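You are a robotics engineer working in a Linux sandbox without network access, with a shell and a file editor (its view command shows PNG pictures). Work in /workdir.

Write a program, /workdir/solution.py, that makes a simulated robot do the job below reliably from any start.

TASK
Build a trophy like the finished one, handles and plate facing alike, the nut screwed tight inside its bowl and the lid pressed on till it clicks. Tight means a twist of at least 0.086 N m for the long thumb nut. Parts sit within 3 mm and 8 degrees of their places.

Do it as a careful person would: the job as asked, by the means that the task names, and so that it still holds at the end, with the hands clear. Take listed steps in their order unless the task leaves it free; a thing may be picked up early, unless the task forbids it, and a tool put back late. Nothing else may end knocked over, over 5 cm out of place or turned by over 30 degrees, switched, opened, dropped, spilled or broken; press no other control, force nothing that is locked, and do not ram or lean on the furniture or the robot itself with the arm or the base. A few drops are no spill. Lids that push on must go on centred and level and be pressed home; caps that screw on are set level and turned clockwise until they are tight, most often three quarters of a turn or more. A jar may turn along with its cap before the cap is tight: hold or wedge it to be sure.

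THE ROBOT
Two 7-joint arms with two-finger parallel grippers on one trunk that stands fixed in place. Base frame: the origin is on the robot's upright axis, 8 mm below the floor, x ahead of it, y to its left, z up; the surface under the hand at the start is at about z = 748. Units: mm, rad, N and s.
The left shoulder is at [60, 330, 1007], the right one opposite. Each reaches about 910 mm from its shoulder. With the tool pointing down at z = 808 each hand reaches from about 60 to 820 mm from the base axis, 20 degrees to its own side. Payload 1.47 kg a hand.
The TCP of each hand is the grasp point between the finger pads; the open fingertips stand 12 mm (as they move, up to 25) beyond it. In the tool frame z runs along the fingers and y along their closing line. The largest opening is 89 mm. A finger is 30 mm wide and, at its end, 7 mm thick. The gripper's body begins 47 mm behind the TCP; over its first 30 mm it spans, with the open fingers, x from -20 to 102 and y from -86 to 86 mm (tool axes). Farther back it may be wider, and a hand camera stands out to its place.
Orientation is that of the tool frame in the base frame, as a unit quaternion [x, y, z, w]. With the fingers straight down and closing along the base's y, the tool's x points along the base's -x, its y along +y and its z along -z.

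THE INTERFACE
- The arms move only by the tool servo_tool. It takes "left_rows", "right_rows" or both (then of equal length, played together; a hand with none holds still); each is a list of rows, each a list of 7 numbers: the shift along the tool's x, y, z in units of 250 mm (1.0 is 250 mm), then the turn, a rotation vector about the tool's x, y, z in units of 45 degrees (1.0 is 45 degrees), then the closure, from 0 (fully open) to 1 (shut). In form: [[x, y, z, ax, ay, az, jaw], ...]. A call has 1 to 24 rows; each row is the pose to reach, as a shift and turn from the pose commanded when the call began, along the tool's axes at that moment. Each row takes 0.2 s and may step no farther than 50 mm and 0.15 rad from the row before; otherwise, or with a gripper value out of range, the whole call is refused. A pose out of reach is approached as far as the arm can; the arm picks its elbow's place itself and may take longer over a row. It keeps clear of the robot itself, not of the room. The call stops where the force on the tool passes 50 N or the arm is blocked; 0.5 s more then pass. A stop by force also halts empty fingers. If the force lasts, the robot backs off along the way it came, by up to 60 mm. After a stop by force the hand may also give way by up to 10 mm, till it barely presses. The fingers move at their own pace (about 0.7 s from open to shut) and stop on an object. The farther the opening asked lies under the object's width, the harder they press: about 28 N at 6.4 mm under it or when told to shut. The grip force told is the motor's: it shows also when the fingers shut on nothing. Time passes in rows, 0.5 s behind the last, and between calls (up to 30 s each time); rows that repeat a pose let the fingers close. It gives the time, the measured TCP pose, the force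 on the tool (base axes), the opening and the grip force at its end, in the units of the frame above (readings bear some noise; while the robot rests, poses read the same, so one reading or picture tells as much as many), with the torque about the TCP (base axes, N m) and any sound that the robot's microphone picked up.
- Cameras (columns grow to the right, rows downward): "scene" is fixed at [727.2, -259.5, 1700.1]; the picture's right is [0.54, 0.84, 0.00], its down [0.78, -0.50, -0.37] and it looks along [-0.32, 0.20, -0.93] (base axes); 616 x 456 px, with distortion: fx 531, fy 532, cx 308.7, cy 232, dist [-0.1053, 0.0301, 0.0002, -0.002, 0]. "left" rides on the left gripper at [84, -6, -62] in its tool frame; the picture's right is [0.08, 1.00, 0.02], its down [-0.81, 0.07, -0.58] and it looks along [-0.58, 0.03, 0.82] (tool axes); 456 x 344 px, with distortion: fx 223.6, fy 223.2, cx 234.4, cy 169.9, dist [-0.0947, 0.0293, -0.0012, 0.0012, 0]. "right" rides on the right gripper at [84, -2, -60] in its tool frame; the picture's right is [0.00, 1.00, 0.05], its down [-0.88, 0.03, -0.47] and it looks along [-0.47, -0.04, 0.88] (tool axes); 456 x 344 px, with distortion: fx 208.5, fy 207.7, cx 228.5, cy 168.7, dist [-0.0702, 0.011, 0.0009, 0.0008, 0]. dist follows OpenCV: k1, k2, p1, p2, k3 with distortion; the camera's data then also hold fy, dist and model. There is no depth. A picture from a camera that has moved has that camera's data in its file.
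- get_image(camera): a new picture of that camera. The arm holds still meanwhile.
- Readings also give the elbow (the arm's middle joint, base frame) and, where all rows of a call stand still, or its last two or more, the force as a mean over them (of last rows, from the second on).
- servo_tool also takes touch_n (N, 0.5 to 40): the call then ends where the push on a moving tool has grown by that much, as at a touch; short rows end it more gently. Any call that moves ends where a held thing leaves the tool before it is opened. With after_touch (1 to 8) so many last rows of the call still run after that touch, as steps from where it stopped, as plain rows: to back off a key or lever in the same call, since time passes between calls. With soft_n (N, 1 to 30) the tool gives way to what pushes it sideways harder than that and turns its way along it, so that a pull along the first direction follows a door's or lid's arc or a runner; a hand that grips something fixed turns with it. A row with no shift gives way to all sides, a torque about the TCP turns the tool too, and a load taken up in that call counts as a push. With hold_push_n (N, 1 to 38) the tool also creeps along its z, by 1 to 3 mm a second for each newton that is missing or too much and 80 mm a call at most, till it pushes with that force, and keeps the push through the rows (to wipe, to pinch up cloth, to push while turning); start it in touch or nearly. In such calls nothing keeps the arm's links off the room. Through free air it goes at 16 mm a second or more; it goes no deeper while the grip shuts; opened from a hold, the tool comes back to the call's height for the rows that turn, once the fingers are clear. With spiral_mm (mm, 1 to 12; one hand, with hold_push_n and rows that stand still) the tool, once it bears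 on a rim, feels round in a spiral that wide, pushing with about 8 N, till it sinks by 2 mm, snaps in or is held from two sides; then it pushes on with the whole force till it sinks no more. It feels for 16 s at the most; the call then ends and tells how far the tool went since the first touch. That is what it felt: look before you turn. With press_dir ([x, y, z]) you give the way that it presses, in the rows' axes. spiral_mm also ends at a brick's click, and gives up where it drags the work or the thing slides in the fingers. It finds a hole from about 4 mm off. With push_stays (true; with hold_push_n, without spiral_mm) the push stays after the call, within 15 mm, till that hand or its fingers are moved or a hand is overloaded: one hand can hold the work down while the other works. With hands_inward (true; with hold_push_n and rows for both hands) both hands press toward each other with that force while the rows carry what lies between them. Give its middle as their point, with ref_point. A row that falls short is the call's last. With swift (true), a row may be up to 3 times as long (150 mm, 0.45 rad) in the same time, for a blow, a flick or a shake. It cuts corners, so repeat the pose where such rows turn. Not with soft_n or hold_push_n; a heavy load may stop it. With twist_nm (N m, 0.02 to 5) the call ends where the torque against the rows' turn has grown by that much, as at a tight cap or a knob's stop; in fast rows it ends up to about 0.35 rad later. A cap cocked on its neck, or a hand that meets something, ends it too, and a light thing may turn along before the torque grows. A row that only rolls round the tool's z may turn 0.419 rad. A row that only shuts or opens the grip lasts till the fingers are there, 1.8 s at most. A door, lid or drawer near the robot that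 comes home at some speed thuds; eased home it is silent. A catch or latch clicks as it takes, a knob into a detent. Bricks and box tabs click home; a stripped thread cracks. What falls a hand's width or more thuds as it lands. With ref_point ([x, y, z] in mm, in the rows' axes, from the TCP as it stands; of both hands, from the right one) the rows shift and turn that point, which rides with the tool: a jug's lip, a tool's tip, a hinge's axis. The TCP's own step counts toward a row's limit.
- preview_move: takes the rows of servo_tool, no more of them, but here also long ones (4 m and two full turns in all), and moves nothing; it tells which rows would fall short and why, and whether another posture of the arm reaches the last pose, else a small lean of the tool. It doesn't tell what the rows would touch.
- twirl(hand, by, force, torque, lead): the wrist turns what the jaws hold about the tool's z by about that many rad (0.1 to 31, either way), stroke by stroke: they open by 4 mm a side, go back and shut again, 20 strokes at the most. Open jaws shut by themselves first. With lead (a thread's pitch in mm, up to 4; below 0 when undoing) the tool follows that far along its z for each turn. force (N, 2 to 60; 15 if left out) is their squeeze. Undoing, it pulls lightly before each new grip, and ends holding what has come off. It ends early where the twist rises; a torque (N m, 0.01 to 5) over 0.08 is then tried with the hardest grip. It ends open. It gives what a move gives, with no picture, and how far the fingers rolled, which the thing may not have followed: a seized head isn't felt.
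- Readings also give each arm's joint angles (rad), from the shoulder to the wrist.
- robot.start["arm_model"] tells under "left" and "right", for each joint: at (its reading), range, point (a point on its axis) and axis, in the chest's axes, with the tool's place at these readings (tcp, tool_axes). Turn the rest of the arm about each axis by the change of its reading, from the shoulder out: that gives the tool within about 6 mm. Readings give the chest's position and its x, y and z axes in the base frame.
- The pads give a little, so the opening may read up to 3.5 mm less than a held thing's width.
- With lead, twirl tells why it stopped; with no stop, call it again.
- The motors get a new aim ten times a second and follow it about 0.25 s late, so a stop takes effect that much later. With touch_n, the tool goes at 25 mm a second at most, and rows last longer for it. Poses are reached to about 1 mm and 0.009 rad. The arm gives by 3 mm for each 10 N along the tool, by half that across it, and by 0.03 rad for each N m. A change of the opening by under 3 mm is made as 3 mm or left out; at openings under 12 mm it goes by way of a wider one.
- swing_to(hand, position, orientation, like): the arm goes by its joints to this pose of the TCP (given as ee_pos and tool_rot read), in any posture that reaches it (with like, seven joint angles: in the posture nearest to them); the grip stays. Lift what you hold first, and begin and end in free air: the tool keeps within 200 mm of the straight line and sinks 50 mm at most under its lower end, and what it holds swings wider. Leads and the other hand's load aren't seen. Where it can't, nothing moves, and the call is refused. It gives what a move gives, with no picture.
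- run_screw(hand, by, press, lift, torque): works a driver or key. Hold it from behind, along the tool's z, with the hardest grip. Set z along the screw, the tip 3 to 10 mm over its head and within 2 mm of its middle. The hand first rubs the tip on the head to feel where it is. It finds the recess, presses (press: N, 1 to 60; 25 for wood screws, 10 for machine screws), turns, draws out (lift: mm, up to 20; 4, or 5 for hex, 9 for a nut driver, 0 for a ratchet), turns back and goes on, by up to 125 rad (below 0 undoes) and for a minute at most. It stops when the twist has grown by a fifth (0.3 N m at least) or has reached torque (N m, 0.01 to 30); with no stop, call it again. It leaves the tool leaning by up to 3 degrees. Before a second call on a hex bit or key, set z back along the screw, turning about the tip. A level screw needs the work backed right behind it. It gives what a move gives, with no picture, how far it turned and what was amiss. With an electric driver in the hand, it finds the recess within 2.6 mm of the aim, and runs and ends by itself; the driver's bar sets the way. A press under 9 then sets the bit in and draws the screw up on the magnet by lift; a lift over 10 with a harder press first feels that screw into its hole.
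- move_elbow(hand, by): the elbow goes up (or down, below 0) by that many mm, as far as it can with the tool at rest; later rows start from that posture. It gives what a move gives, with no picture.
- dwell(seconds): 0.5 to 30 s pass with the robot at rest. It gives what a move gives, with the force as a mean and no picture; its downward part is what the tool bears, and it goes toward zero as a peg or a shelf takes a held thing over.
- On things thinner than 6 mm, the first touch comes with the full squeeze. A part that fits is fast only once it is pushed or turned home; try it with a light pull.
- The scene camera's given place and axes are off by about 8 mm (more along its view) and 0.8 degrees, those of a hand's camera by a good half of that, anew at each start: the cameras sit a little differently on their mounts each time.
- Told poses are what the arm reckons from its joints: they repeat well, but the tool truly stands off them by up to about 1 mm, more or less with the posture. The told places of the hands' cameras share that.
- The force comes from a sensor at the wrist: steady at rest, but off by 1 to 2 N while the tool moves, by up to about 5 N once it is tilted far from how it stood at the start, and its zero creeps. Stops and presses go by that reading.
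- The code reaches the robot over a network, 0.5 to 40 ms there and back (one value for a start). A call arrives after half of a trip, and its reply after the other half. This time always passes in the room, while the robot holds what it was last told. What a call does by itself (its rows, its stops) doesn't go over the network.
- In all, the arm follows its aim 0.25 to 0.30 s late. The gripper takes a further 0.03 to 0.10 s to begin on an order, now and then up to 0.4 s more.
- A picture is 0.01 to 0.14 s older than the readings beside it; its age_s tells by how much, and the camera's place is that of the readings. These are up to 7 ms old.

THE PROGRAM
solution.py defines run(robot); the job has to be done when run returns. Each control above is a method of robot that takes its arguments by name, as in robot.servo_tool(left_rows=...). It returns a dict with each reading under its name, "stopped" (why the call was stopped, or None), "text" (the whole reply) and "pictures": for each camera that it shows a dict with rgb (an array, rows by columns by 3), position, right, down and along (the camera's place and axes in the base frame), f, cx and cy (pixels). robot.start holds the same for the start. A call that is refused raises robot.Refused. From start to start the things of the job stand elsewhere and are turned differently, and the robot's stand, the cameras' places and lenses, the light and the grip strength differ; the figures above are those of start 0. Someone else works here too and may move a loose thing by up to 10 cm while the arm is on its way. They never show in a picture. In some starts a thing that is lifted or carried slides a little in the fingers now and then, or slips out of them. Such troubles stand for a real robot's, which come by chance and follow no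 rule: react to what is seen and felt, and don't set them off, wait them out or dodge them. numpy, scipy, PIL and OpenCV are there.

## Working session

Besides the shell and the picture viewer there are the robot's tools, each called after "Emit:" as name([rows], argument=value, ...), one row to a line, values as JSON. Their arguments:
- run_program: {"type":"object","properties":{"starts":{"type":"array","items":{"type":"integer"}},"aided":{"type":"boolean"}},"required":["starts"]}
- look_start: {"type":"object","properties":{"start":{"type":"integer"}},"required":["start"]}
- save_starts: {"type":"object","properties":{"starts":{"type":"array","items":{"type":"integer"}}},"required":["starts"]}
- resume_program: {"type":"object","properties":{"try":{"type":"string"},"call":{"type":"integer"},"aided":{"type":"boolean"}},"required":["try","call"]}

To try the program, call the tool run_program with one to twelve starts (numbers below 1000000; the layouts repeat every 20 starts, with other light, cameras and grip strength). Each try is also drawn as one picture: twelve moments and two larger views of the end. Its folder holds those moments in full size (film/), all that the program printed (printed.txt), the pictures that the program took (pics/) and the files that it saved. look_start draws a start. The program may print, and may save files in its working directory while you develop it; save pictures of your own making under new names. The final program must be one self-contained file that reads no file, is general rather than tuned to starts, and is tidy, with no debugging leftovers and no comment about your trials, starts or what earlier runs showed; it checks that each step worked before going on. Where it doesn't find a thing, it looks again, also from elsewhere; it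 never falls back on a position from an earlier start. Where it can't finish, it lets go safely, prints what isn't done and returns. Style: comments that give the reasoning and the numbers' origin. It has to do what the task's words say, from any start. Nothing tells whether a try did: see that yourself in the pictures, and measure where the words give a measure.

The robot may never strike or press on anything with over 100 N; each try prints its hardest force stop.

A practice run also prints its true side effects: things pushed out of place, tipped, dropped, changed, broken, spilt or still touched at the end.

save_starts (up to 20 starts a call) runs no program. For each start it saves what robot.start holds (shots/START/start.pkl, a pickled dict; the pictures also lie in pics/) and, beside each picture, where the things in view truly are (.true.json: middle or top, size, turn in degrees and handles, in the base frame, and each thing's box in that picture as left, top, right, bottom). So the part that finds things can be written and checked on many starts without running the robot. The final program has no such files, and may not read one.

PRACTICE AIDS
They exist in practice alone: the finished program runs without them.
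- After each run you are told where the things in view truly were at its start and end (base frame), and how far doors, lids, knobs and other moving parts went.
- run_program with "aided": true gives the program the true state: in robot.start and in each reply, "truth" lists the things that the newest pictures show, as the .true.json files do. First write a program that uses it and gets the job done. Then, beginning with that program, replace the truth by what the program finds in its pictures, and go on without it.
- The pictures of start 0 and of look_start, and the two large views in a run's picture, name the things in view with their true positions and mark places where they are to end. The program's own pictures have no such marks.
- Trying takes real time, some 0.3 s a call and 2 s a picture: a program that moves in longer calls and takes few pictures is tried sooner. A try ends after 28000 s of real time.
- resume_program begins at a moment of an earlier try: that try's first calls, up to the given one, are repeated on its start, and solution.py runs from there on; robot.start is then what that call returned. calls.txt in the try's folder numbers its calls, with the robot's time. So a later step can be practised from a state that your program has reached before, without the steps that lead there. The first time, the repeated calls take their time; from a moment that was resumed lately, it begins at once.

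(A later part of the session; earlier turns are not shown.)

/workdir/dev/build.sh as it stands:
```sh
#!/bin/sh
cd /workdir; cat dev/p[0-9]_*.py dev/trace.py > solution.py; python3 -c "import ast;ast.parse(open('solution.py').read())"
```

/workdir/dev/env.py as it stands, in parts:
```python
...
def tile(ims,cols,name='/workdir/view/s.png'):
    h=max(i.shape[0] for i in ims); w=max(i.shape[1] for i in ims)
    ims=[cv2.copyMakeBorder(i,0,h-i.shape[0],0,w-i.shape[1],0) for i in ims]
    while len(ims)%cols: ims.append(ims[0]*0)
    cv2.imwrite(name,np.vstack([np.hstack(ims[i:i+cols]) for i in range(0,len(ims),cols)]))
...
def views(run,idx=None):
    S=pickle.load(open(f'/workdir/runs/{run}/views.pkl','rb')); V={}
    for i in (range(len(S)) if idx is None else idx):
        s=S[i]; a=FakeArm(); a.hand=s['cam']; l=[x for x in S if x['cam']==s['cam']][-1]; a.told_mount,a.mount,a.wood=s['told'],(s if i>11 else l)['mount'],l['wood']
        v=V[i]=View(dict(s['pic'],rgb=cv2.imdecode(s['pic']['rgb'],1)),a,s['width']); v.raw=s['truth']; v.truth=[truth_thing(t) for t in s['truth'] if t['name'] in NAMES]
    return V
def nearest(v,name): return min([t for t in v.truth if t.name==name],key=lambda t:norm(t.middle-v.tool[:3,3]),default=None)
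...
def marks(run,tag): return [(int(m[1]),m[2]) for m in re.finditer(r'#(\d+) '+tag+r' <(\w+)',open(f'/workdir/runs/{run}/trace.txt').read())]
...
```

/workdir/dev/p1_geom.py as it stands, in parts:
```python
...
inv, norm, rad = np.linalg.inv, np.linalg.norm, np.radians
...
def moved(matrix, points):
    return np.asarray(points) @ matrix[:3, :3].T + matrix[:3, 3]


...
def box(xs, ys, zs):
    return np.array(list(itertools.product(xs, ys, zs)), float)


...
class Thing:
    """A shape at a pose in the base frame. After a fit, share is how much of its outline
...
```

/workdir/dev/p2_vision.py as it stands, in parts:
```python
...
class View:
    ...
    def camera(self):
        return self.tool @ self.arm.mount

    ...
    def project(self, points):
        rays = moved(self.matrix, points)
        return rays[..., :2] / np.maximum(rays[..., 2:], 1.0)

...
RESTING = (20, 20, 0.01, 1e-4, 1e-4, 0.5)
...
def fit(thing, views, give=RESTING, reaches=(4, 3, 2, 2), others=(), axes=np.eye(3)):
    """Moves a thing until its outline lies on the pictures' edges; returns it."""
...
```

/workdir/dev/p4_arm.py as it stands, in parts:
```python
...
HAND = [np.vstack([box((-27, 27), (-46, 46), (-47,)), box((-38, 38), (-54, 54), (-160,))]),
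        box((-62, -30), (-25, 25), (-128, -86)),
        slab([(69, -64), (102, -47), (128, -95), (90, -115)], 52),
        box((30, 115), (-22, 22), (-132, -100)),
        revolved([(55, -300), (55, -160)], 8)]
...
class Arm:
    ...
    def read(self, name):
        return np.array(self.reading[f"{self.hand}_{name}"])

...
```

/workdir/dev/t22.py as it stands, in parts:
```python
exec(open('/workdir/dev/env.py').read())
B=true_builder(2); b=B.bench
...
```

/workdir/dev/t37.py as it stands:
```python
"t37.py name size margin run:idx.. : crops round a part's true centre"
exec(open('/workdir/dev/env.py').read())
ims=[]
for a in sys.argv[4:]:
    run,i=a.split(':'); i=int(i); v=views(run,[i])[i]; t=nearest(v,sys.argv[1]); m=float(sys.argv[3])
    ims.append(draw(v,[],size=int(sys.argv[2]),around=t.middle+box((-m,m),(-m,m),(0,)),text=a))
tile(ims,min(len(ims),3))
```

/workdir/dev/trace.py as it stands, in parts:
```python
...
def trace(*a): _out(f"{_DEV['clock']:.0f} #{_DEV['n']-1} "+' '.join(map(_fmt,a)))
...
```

Emit:
run_program(starts=[71,87,93,3,29,57], aided=true)

```text
start 71: the program ran to its end; ended at 501 s after 228 calls; force stops 0; side effects: none; picture: runs/023_start71/film.png
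truly, at the start (base frame, mm): marble trophy base middle [548.0, -127.0, 817.0], turned -1.0 degrees; trophy plate middle [625.0, -394.0, 762.0], turned -11.0 degrees; trophy plinth middle [624.0, -292.0, 753.0], turned -85.0 degrees; trophy collar middle [562.0, -267.0, 750.0], turned 96.0 degrees; trophy column middle [560.0, -354.0, 767.0], turned 39.0 degrees; trophy collar middle [531.0, 133.0, 750.0], turned -96.0 degrees; trophy stem middle [515.0, 79.0, 758.0], turned 60.0 degrees; trophy bowl middle [616.0, 138.0, 764.0], turned 70.0 degrees; long thumb nut middle [601.0, -500.0, 750.0], turned 112.0 degrees; star lid middle [594.0, 8.0, 777.0], turned -34.0 degrees; blue trophy parts tray middle [572.0, 73.0, 749.0], turned -97.0 degrees; red trophy parts tray middle [592.0, -328.0, 751.0], turned -97.0 degrees; finished trophy middle [601.0, 338.0, 851.0], turned -108.0 degrees; paint brush middle [716.0, -364.0, 748.0], turned 89.0 degrees; blunt pencil middle [667.0, -658.0, 746.0], turned 67.0 degrees; blunt pencil middle [732.0, -641.0, 746.0], turned 83.0 degrees
truly, at the end (base frame, mm): marble trophy base middle [548.0, -127.0, 817.0], turned -1.0 degrees; trophy plate middle [548.0, -169.0, 788.0], turned -1.0 degrees; trophy plinth middle [624.0, -292.0, 753.0], turned -85.0 degrees; trophy collar middle [562.0, -267.0, 750.0], turned 96.0 degrees; trophy column middle [560.0, -354.0, 767.0], turned 39.0 degrees; trophy collar middle [531.0, 133.0, 750.0], turned -96.0 degrees; trophy stem middle [515.0, 79.0, 758.0], turned 60.0 degrees; trophy bowl middle [616.0, 138.0, 764.0], turned 70.0 degrees; long thumb nut middle [601.0, -500.0, 750.0], turned 112.0 degrees; star lid middle [594.0, 8.0, 777.0], turned -34.0 degrees; red trophy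 parts tray middle [592.0, -328.0, 751.0], turned -97.0 degrees; blue trophy parts tray middle [572.0, 73.0, 749.0], turned -97.0 degrees; paint brush middle [716.0, -364.0, 748.0], turned 89.0 degrees; paint brush middle [770.0, -338.0, 748.0], turned 89.0 degrees; award card middle [855.0, -121.0, 744.0], turned -92.0 degrees; award card middle [855.0, -121.0, 744.0], turned -94.0 degrees
dropped
the plate isn't where it was
the plate isn't where it was
the plate isn't where it was
PLATE DONE
clock 501 real 1026 pics 81

start 87: the program ran to its end; ended at 238 s after 106 calls; force stops 0; side effects: none; picture: runs/023_start87/film.png
truly, at the start (base frame, mm): marble trophy base middle [568.0, 40.0, 823.0], turned -172.0 degrees; trophy plate middle [543.0, -117.0, 769.0], turned 172.0 degrees; trophy plinth middle [554.0, -172.0, 760.0], turned 71.0 degrees; trophy collar middle [645.0, -170.0, 757.0], turned 164.0 degrees; trophy column middle [626.0, -114.0, 774.0], turned 177.0 degrees; trophy collar middle [608.0, 207.0, 757.0], turned 176.0 degrees; trophy stem middle [627.0, 270.0, 765.0], turned -150.0 degrees; trophy bowl middle [525.0, 233.0, 771.0], turned 161.0 degrees; long thumb nut middle [556.0, 303.0, 761.0], turned 69.0 degrees; star lid middle [610.0, -301.0, 779.0], turned 24.0 degrees; blue trophy parts tray middle [581.0, 264.0, 756.0], turned 80.0 degrees; red trophy parts tray middle [592.0, -140.0, 758.0], turned 93.0 degrees
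truly, at the end (base frame, mm): marble trophy base middle [568.0, 40.0, 823.0], turned -172.0 degrees; trophy plate middle [562.0, 82.0, 795.0], turned -172.0 degrees; trophy plinth middle [554.0, -172.0, 760.0], turned 71.0 degrees; trophy collar middle [645.0, -170.0, 757.0], turned 164.0 degrees; trophy column middle [626.0, -114.0, 774.0], turned 177.0 degrees; trophy collar middle [608.0, 207.0, 757.0], turned 176.0 degrees; trophy bowl middle [525.0, 233.0, 771.0], turned 161.0 degrees; star lid middle [610.0, -301.0, 779.0], turned 24.0 degrees; blue trophy parts tray middle [581.0, 264.0, 756.0], turned 80.0 degrees; red trophy parts tray middle [592.0, -140.0, 758.0], turned 93.0 degrees; award card middle [847.0, 98.0, 751.0], turned -90.0 degrees; award card middle [847.0, 98.0, 750.0], turned -92.0 degrees; award card middle [847.0, 98.0, 749.0], turned -94.0 degrees; paint brush middle [751.0, -123.0, 754.0], turned 86.0 degrees; paint brush middle [726.0, -155.0, 754.0], turned 86.0 degrees; wooden door plaque middle [837.0, -106.0, 755.0], turned 73.0 degrees
truly, parts that move: sharpener crank turns from 0 (shut) to 360 (open) degrees: -0 at the start, -0 to -0 on the way, -0 at the end; shavings drawer slides from 0 (shut) to 60 (open) mm: 0 at the start, 0 to 0 on the way, 0 at the end
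dropped
PLATE DONE
clock 238 real 616 pics 34

start 93: the program ran to its end; ended at 731 s after 283 calls; force stops 0; side effects: none; picture: runs/023_start93/film.png
truly, at the start (base frame, mm): marble trophy base middle [609.0, -8.0, 812.0], turned 75.0 degrees; trophy plate middle [497.0, -158.0, 757.0], turned 77.0 degrees; trophy plinth middle [514.0, -286.0, 748.0], turned -29.0 degrees; trophy collar middle [595.0, -245.0, 745.0], turned -144.0 degrees; trophy column middle [586.0, -184.0, 762.0], turned 142.0 degrees; trophy collar middle [508.0, 141.0, 745.0], turned -164.0 degrees; trophy stem middle [549.0, 224.0, 753.0], turned 166.0 degrees; trophy bowl middle [442.0, 180.0, 759.0], turned 167.0 degrees; long thumb nut middle [610.0, -334.0, 745.0], turned 29.0 degrees; star lid middle [482.0, 260.0, 772.0], turned 91.0 degrees; blue trophy parts tray middle [509.0, 216.0, 744.0], turned 76.0 degrees; finished trophy middle [557.0, 394.0, 846.0], turned -104.0 degrees; red trophy parts tray middle [544.0, -218.0, 746.0], turned 99.0 degrees; greeting card middle [733.0, 278.0, 738.0], turned -100.0 degrees; paint brush middle [710.0, -273.0, 743.0], turned 102.0 degrees
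truly, at the end (base frame, mm): marble trophy base middle [609.0, -8.0, 812.0], turned 75.0 degrees; trophy plate middle [451.0, 50.0, 739.0], turned -64.0 degrees; trophy plinth middle [513.0, -286.0, 748.0], turned -29.0 degrees; trophy collar middle [595.0, -245.0, 745.0], turned -144.0 degrees; trophy column middle [585.0, -184.0, 762.0], turned 142.0 degrees; trophy collar middle [508.0, 141.0, 745.0], turned -164.0 degrees; trophy stem middle [549.0, 224.0, 753.0], turned 166.0 degrees; trophy bowl middle [442.0, 180.0, 759.0], turned 167.0 degrees; long thumb nut middle [610.0, -334.0, 745.0], turned 29.0 degrees; star lid middle [482.0, 260.0, 772.0], turned 91.0 degrees; blue trophy parts tray middle [509.0, 216.0, 744.0], turned 76.0 degrees; red trophy parts tray middle [543.0, -218.0, 746.0], turned 99.0 degrees; award card middle [800.0, 39.0, 739.0], turned -83.0 degrees; award card middle [800.0, 39.0, 739.0], turned -85.0 degrees; award card middle [800.0, 39.0, 738.0], turned -87.0 degrees; finished trophy middle [557.0, 394.0, 846.0], turned -104.0 degrees
dropped
stopped in row 9 (right hand): the held thing left the tool; the commanded pose is now the measured one
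the plate wasn't between the jaws
the plate wasn't between the jaws
clock 731 real 1316 pics 96

start 3: the program ran to its end; ended at 243 s after 108 calls; force stops 0; side effects: none; picture: runs/023_start3/film.png
truly, at the start (base frame, mm): marble trophy base middle [489.0, -22.0, 810.0], turned 56.0 degrees; trophy plate middle [561.0, 132.0, 756.0], turned -178.0 degrees; trophy plinth middle [585.0, 246.0, 747.0], turned -167.0 degrees; trophy collar middle [515.0, 227.0, 744.0], turned -12.0 degrees; trophy column middle [503.0, 161.0, 761.0], turned -114.0 degrees; trophy collar middle [489.0, -156.0, 744.0], turned 25.0 degrees; trophy stem middle [466.0, -250.0, 752.0], turned -5.0 degrees; trophy bowl middle [560.0, -184.0, 758.0], turned 128.0 degrees; long thumb nut middle [522.0, -390.0, 744.0], turned 167.0 degrees; star lid middle [533.0, -318.0, 770.0], turned -102.0 degrees; blue trophy parts tray middle [517.0, -241.0, 743.0], turned -102.0 degrees; red trophy parts tray middle [539.0, 188.0, 745.0], turned -100.0 degrees; paint brush middle [639.0, -262.0, 741.0], turned 85.0 degrees; paint brush middle [664.0, -264.0, 741.0], turned 88.0 degrees; finished trophy middle [638.0, 430.0, 845.0], turned -106.0 degrees
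truly, at the end (base frame, mm): marble trophy base middle [489.0, -22.0, 810.0], turned 56.0 degrees; trophy plate middle [524.0, -46.0, 782.0], turned 57.0 degrees; trophy plinth middle [585.0, 246.0, 747.0], turned -167.0 degrees; trophy collar middle [515.0, 227.0, 744.0], turned -12.0 degrees; trophy column middle [503.0, 161.0, 761.0], turned -114.0 degrees; trophy collar middle [489.0, -156.0, 744.0], turned 25.0 degrees; trophy stem middle [466.0, -250.0, 752.0], turned -5.0 degrees; trophy bowl middle [560.0, -184.0, 758.0], turned 128.0 degrees; long thumb nut middle [522.0, -390.0, 744.0], turned 167.0 degrees; star lid middle [533.0, -318.0, 770.0], turned -102.0 degrees; blue trophy parts tray middle [517.0, -241.0, 743.0], turned -102.0 degrees; paint brush middle [639.0, -262.0, 741.0], turned 85.0 degrees; award card middle [766.0, -12.0, 738.0], turned -91.0 degrees; award card middle [766.0, -12.0, 737.0], turned -93.0 degrees; award card middle [766.0, -12.0, 736.0], turned -95.0 degrees; paint brush middle [664.0, -264.0, 741.0], turned 88.0 degrees
truly, parts that move: shavings drawer slides from 0 (shut) to 60 (open) mm: 0 at the start, 0 to 0 on the way, 0 at the end
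dropped
PLATE DONE
clock 243 real 653 pics 34

start 29: the program ran to its end; ended at 717 s after 268 calls; force stops 0; side effects: none; picture: runs/023_start29/film.png
truly, at the start (base frame, mm): marble trophy base middle [569.0, -12.0, 808.0], turned 134.0 degrees; trophy plate middle [569.0, 169.0, 754.0], turned 87.0 degrees; trophy plinth middle [631.0, 241.0, 745.0], turned 118.0 degrees; trophy collar middle [558.0, 274.0, 742.0], turned 71.0 degrees; trophy column middle [517.0, 221.0, 759.0], turned -132.0 degrees; trophy collar middle [476.0, -148.0, 742.0], turned 87.0 degrees; trophy stem middle [491.0, -198.0, 750.0], turned 51.0 degrees; trophy bowl middle [557.0, -150.0, 756.0], turned 127.0 degrees; long thumb nut middle [479.0, -377.0, 742.0], turned 122.0 degrees; star lid middle [532.0, -253.0, 768.0], turned 85.0 degrees; blue trophy parts tray middle [511.0, -209.0, 741.0], turned -86.0 degrees; paint brush middle [647.0, -254.0, 739.0], turned 80.0 degrees; paint brush middle [672.0, -258.0, 739.0], turned 83.0 degrees; red trophy parts tray middle [563.0, 216.0, 743.0], turned -121.0 degrees; blunt pencil middle [558.0, -494.0, 738.0], turned 81.0 degrees; blunt pencil middle [638.0, -526.0, 738.0], turned 79.0 degrees
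truly, at the end (base frame, mm): marble trophy base middle [569.0, -12.0, 808.0], turned 134.0 degrees; trophy plate middle [611.0, 79.0, 735.0], turned 81.0 degrees; trophy plinth middle [630.0, 241.0, 745.0], turned 118.0 degrees; trophy collar middle [558.0, 275.0, 742.0], turned 71.0 degrees; trophy column middle [516.0, 223.0, 759.0], turned -133.0 degrees; trophy collar middle [476.0, -148.0, 742.0], turned 87.0 degrees; trophy stem middle [491.0, -198.0, 750.0], turned 51.0 degrees; trophy bowl middle [557.0, -150.0, 756.0], turned 127.0 degrees; long thumb nut middle [479.0, -377.0, 742.0], turned 122.0 degrees; star lid middle [532.0, -253.0, 768.0], turned 85.0 degrees; red trophy parts tray middle [563.0, 217.0, 743.0], turned -122.0 degrees; award card middle [795.0, -16.0, 736.0], turned -96.0 degrees; award card middle [795.0, -16.0, 735.0], turned -98.0 degrees; award card middle [795.0, -16.0, 734.0], turned -100.0 degrees; blue trophy parts tray middle [511.0, -209.0, 741.0], turned -86.0 degrees; greeting card middle [798.0, 217.0, 734.0], turned -72.0 degrees
truly, parts that move: sharpener crank turns from 0 (shut) to 360 (open) degrees: -0 at the start, -0 to -0 on the way, -0 at the end; shavings drawer slides from 0 (shut) to 60 (open) mm: 0 at the start, 0 to 0 on the way, 0 at the end
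dropped
the plate wasn't between the jaws
the plate wasn't between the jaws
the plate wasn't between the jaws
the plate wasn't between the jaws
the plate wasn't between the jaws
clock 717 real 1300 pics 96

start 57: the program ran to its end; ended at 240 s after 108 calls; force stops 0; side effects: none; picture: runs/023_start57/film.png
truly, at the start (base frame, mm): marble trophy base middle [563.0, -82.0, 817.0], turned -114.0 degrees; trophy plate middle [556.0, 91.0, 763.0], turned -76.0 degrees; trophy plinth middle [558.0, 184.0, 754.0], turned -5.0 degrees; trophy collar middle [472.0, 171.0, 751.0], turned 75.0 degrees; trophy column middle [512.0, 97.0, 768.0], turned -180.0 degrees; trophy collar middle [397.0, -211.0, 751.0], turned -109.0 degrees; trophy stem middle [384.0, -267.0, 759.0], turned 85.0 degrees; trophy bowl middle [457.0, -246.0, 765.0], turned -77.0 degrees; long thumb nut middle [425.0, -348.0, 755.0], turned 148.0 degrees; star lid middle [471.0, -447.0, 773.0], turned -153.0 degrees; blue trophy parts tray middle [441.0, -273.0, 750.0], turned -98.0 degrees; red trophy parts tray middle [538.0, 133.0, 752.0], turned -82.0 degrees; paint brush middle [634.0, -355.0, 748.0], turned 81.0 degrees; paint brush middle [663.0, -327.0, 748.0], turned 84.0 degrees
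truly, at the end (base frame, mm): marble trophy base middle [563.0, -82.0, 817.0], turned -114.0 degrees; trophy plate middle [524.0, -64.0, 789.0], turned 66.0 degrees; trophy plinth middle [558.0, 184.0, 754.0], turned -5.0 degrees; trophy collar middle [472.0, 171.0, 751.0], turned 75.0 degrees; trophy column middle [512.0, 97.0, 768.0], turned -180.0 degrees; trophy collar middle [397.0, -211.0, 751.0], turned -109.0 degrees; trophy stem middle [384.0, -267.0, 759.0], turned 85.0 degrees; trophy bowl middle [457.0, -246.0, 765.0], turned -77.0 degrees; long thumb nut middle [425.0, -348.0, 755.0], turned 148.0 degrees; star lid middle [471.0, -447.0, 773.0], turned -153.0 degrees; red trophy parts tray middle [538.0, 133.0, 752.0], turned -82.0 degrees; blue trophy parts tray middle [441.0, -273.0, 750.0], turned -98.0 degrees; award card middle [781.0, -82.0, 745.0], turned -95.0 degrees; award card middle [781.0, -82.0, 744.0], turned -97.0 degrees; award card middle [781.0, -82.0, 743.0], turned -99.0 degrees; paint brush middle [663.0, -327.0, 748.0], turned 84.0 degrees
dropped
PLATE DONE
clock 240 real 614 pics 35
```

```bash
cd /workdir && export OMP_NUM_THREADS=1 OPENBLAS_NUM_THREADS=1; sh dev/build.sh; cat > dev/fr.sh <<'EOF'
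#!/bin/sh
# fr.sh RUN part from to : recovery trace
grep -vE '^    \.' /workdir/runs/$1/trace.txt | grep -E "stock $2|DROP|SETB|inspect|MOVE|RELAY|gripped|placed|in hand|HAND" | sed -E 's/ \[ *-?[0-9.]+ +-?[0-9.]+ +[0-9]{3}\.[0-9 ]\]//g; s/ +/ /g; s/\[ /[/g; s/ y-?[0-9]+//g; s/> <.*/>/' | cut -c1-130 | sed -n "$3,$4p"
EOF
for r in 57 93 71; do echo == $r; sh dev/fr.sh 023_start$r plate 5 30; done; echo == 29; sh dev/fr.sh 023_start29 plate 5 12; for r in 3 87; do sh dev/fr.sh 023_start$r plate 7 9; done;  python3 dev/t37.py plate 400 45 023_start57:28 023_start57:29 023_start57:34
```

```text
== 57
104 #15 DROP plate 6 18 106.00
106 #15 SETBACK dropped
147 #27 stock plate <plate 0.60 t0 E[0.3 -0.2 0. ] t180 dy-0>
191 #29 inspect [0.8 8.7] <plate 0.60 t0 E[0.3 1. 0.1] t180 dy179>
191 #29 MOVE <plate 0.60 t0 E[0.3 1. 0.1] t180 dy179> left 16.00 0.00 77
209 #31 gripped 62.00 27.8
216 #32 in hand <plate 0.72 t0 E[-0. -0.6 0.5] t180 dy180> [-0.4 0.2 -0.1]
232 #33 placed <plate 0.36 t0 E[-0.6 0.6 0. ] t180 dy-179>
240 #34 placed <plate 0.47 t0 E[-0.5 0.3 0. ] t180 dy180>
== 93
105 #15 DROP plate 5 18 106.00
107 #15 SETBACK dropped
150 #27 stock plate <plate 0.74 t90 E[-0.2 -0.2 -1.4] t90 dy-71>
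197 #29 inspect [4.5 1.4] <plate 0.74 t90 E[0. -0.6 -1.4] t90 dy-68>
197 #29 RELAY right
220 #31 gripped 61.90 27.9
280 #43 stock plate <plate 0.81 t90 E[-0.5 0.9 -1.4] t90 dy-131>
323 #45 inspect [4.5 0.3] <plate 0.81 t90 E[0.2 -0.7 -1.4] t90 dy-176>
323 #45 RELAY right
357 #47 gripped 31.90 27.9
362 #47 SETBACK stopped in row 9 (right hand): the held thing left the tool; the commanded pose is now the measured one
406 #59 stock plate <plate 0.81 t90 E[-1.6 0.7 -1.4] t90 dy170>
448 #61 inspect [4.5 1.3] <plate 0.81 t90 E[-0.7 0. -1.4] t90 dy162>
448 #61 RELAY left
482 #63 gripped 0.00 22.0
485 #63 SETBACK the plate wasn't between the jaws
526 #75 stock plate <plate 0.79 t90 E[-0.8 0.5 -1.4] t90 dy-159>
572 #77 inspect [4.5 2. ] <plate 0.79 t90 E[-0.3 0.1 -1.4] t90 dy-158>
572 #77 RELAY left
598 #79 gripped 0.00 22.6
600 #79 SETBACK the plate wasn't between the jaws
642 #91 stock plate <plate 0.83 t90 E[-0.8 0.5 -1.4] t90 dy-109>
683 #93 inspect [4.5 0.3] <plate 0.83 t90 E[-0.9 0.2 -1.4] t90 dy-134>
683 #93 RELAY right
715 #95 gripped 31.90 27.6
== 71
101 #15 DROP plate 6 17 81.00
103 #15 SETBACK dropped
146 #27 stock plate <plate 0.43 t11 E[0.2 -0.6 -7.2] t0 dy-179>
188 #29 SETBACK the plate isn't where it was
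226 #41 stock plate <plate 0.46 t0 E[3.1 -10.7 -14.1] t0 dy-179>
271 #43 inspect [4. 2.2] <plate 0.46 t0 E[3.7 -9.9 -14.1] t0 dy-179>
271 #43 MOVE <plate 0.46 t0 E[3.7 -9.9 -14.1] t0 dy-179> right 14.00 0.00 77
281 #45 SETBACK the plate isn't where it was
324 #57 stock plate <plate 0.52 t90 E[-5. 6.2 -28.6] t0 dy66>
368 #59 inspect [4.1 2.8] <plate 0.45 t0 E[1.4 -10.5 -14. ] t0 dy-180>
368 #59 MOVE <plate 0.45 t0 E[1.4 -10.5 -14. ] t0 dy-180> right 14.01 0.00 77
378 #61 SETBACK the plate isn't where it was
418 #73 stock plate <plate 0.44 t12 E[0.1 -0.3 -7.1] t0 dy-179>
458 #75 inspect [16.2 5.6] <plate 0.55 t12 E[-0.4 0.5 -7.1] t0 dy-0>
458 #75 MOVE <plate 0.55 t12 E[-0.4 0.5 -7.1] t0 dy-0> right 16.71 0.00 19
471 #77 gripped 2.40 20.5
478 #78 in hand <plate 0.76 t0 E[-0.8 -0.1 -1.4] t0 dy1> [-0.6 0.1 7. ]
485 #79 in hand <plate 0.77 t0 E[-0.5 -0.2 -0.7] t1 dy0> [-0.7 0.1 7. ]
501 #80 placed <plate 0.45 t0 E[0.2 -1.3 -0.1] t0 dy0>
== 29
114 #15 DROP plate 11 17 81.00
117 #15 SETBACK dropped
159 #27 stock plate <plate 0.80 t90 E[1.4 -0.5 1. ] t90 dy-170>
207 #29 inspect [4.5 1.7] <plate 0.80 t90 E[0.8 0.6 0.9] t90 dy-108>
207 #29 RELAY left
237 #31 gripped 0.00 21.5
238 #31 SETBACK the plate wasn't between the jaws
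282 #43 stock plate <plate 0.77 t90 E[0.7 -1.1 1. ] t90 dy132>
154 #27 stock plate <plate 0.54 t0 E[-1. -0. -0.6] t0 dy1>
199 #29 inspect [8.4 0.8] <plate 0.53 t0 E[-0.6 -0.3 -0.6] t0 dy-1>
199 #29 MOVE <plate 0.53 t0 E[-0.6 -0.3 -0.6] t0 dy-1> right 17.69 35.00 19
151 #27 stock plate <plate 0.70 t0 E[-0.8 0.2 0.2] t0 dy1>
194 #29 inspect [7.6 2.3] <plate 0.70 t0 E[-0.1 0.2 0.2] t0 dy-1>
194 #29 MOVE <plate 0.70 t0 E[-0.1 0.2 0.2] t0 dy-1> left 17.99 0.00 19
```

View /workdir/view/s.png

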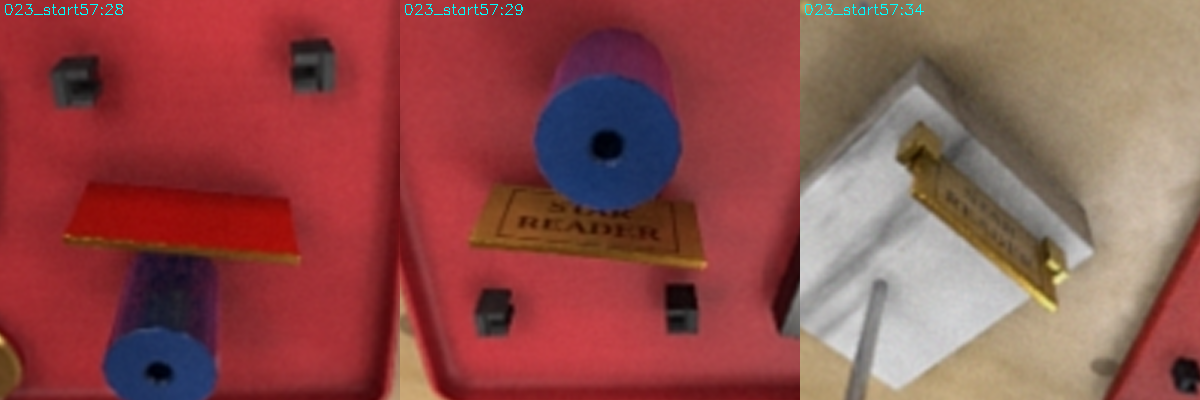

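```bash
cd /workdir && export OMP_NUM_THREADS=1 OPENBLAS_NUM_THREADS=1; cat > dev/t39.py <<'EOF'
"rectified lettering"
exec(open('/workdir/dev/env.py').read())
R=[]; D=[]
for run in sorted(os.path.basename(r) for r in glob.glob('runs/01[6789]_*')+glob.glob('runs/02[0-3]_*')):
    if not os.path.exists(f'runs/{run}/views.pkl'): continue
    M=[i for i,n in marks(run,'inspect') if n=='plate'][:1]
    if not M: continue
    V=list(views(run,[M[0]-1,M[0]]).values()); t=nearest(V[0],'plate'); p=fit(Thing('plate',t.pose),V,RESTING,(6,4,3,2))
    v=min(V,key=lambda v:moved(inv(p.pose),v.camera[:3,3])[1]); D.append((run,M[0]-1+V.index(v),p.pose))
    g=box(np.arange(-30,30.1,.25),(-1.5,),np.arange(32,-.1,-.25)).reshape(241,-1,3).transpose(1,0,2)
    im=cv2.remap(v.rgb[:,:,0],np.float32(v.project(moved(p.pose,g))),None,cv2.INTER_CUBIC); R.append(np.uint8(np.clip(im*(170/np.median(im)),0,255)))
pickle.dump(D,open('dev/plates.pkl','wb')); print(len(R))
m=np.uint8(np.mean(R,0)); tile([cv2.cvtColor(x,8) for x in [m]+R[:29]],6)
EOF
python3 dev/t39.py
```

```text
0
numpy/_core/fromnumeric.py:3860: RuntimeWarning: Mean of empty slice.
  return _methods._mean(a, axis=axis, dtype=dtype,
numpy/_core/_methods.py:144: RuntimeWarning: invalid value encountered in scalar divide
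  ret = ret.dtype.type(ret / rcount)
/workdir/dev/t39.py:13: RuntimeWarning: invalid value encountered in cast
  m=np.uint8(np.mean(R,0)); tile([cv2.cvtColor(x,8) for x in [m]+R[:29]],6)
Traceback (most recent call last):
  File "/workdir/dev/t39.py", line 13, in <module>
    m=np.uint8(np.mean(R,0)); tile([cv2.cvtColor(x,8) for x in [m]+R[:29]],6)
                                    ~~~~~~~~~~~~^^^^^
cv2.error: OpenCV(4.12.0) :-1: error: (-5:Bad argument) in function 'cvtColor'
> Overload resolution failed:
>  - src is not a numpy array, neither a scalar
>  - Expected Ptr<cv::UMat> for argument 'src'
```

View /workdir/view/s.png

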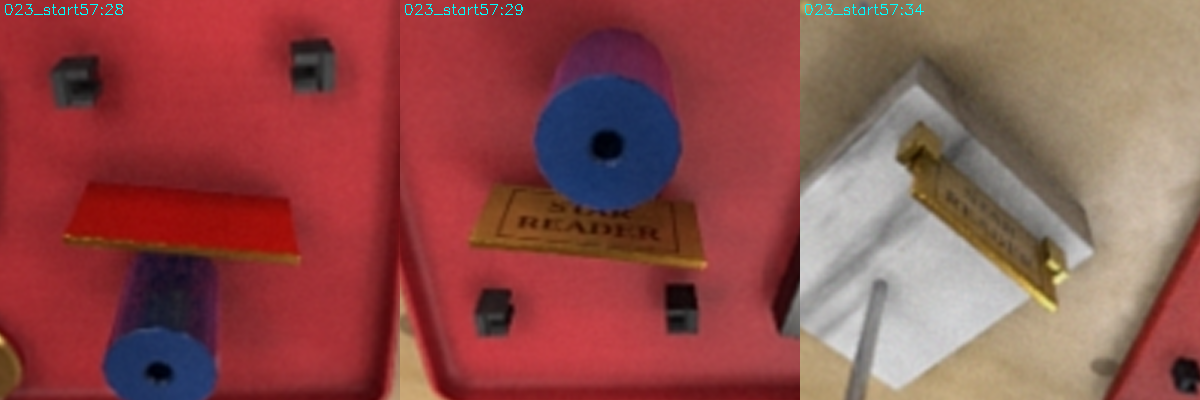

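```bash
cd /workdir && ls dev && wc -l dev/p*.py && cat dev/build.sh dev/final.sh
```

```text
build.sh
cal0.py
env.py
f_dropall.py
f_droponce.py
f_plateonly.py
f_slide.py
fallen.pkl
final.sh
fingers.pkl
fr.sh
layouts.py
lib0.py
lib1.py
mont.py
old_p6_ctx3.txt
ortho.py
p1_geom.py
p2_vision.py
p3_find.py
p4_arm.py
p5_plan.py
p6_task.py
plates.pkl
rep.py
sheet.py
short.sh
t1.py
t10.py
t11.py
t12.py
t13.py
t14.py
t15.py
t16.py
t17.py
t18.py
t19.py
t2.py
t20.py
t21.py
t22.py
t23.pkl
t23.py
t24.py
t25.py
t26.py
t27.py
t28.py
t29.py
t3.py
t30.py
t31.py
t32.py
t33.py
t34.py
t35.py
t36.py
t37.py
t38.py
t39.py
t4.py
t5.py
t6.py
t7.py
t8.py
t9.py
tr.sh
trace.py
true_mounts.pkl
truecal.py
x_head.py
  305 dev/p1_geom.py
  274 dev/p2_vision.py
  201 dev/p3_find.py
  229 dev/p4_arm.py
  199 dev/p5_plan.py
  483 dev/p6_task.py
 1691 total
#!/bin/sh
cd /workdir; cat dev/p[0-9]_*.py dev/trace.py > solution.py; python3 -c "import ast;ast.parse(open('solution.py').read())"
#!/bin/sh
cd /workdir; cat dev/p[0-9]_*.py | grep -vE '^\s*trace(_call)?\(' > solution.py; python3 -c "import ast;ast.parse(open('solution.py').read())"; grep -n trace solution.py; wc -l solution.py
```

```bash
cd /workdir && cat dev/p6.py
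```

```text
cat: dev/p6.py: No such file or directory
```

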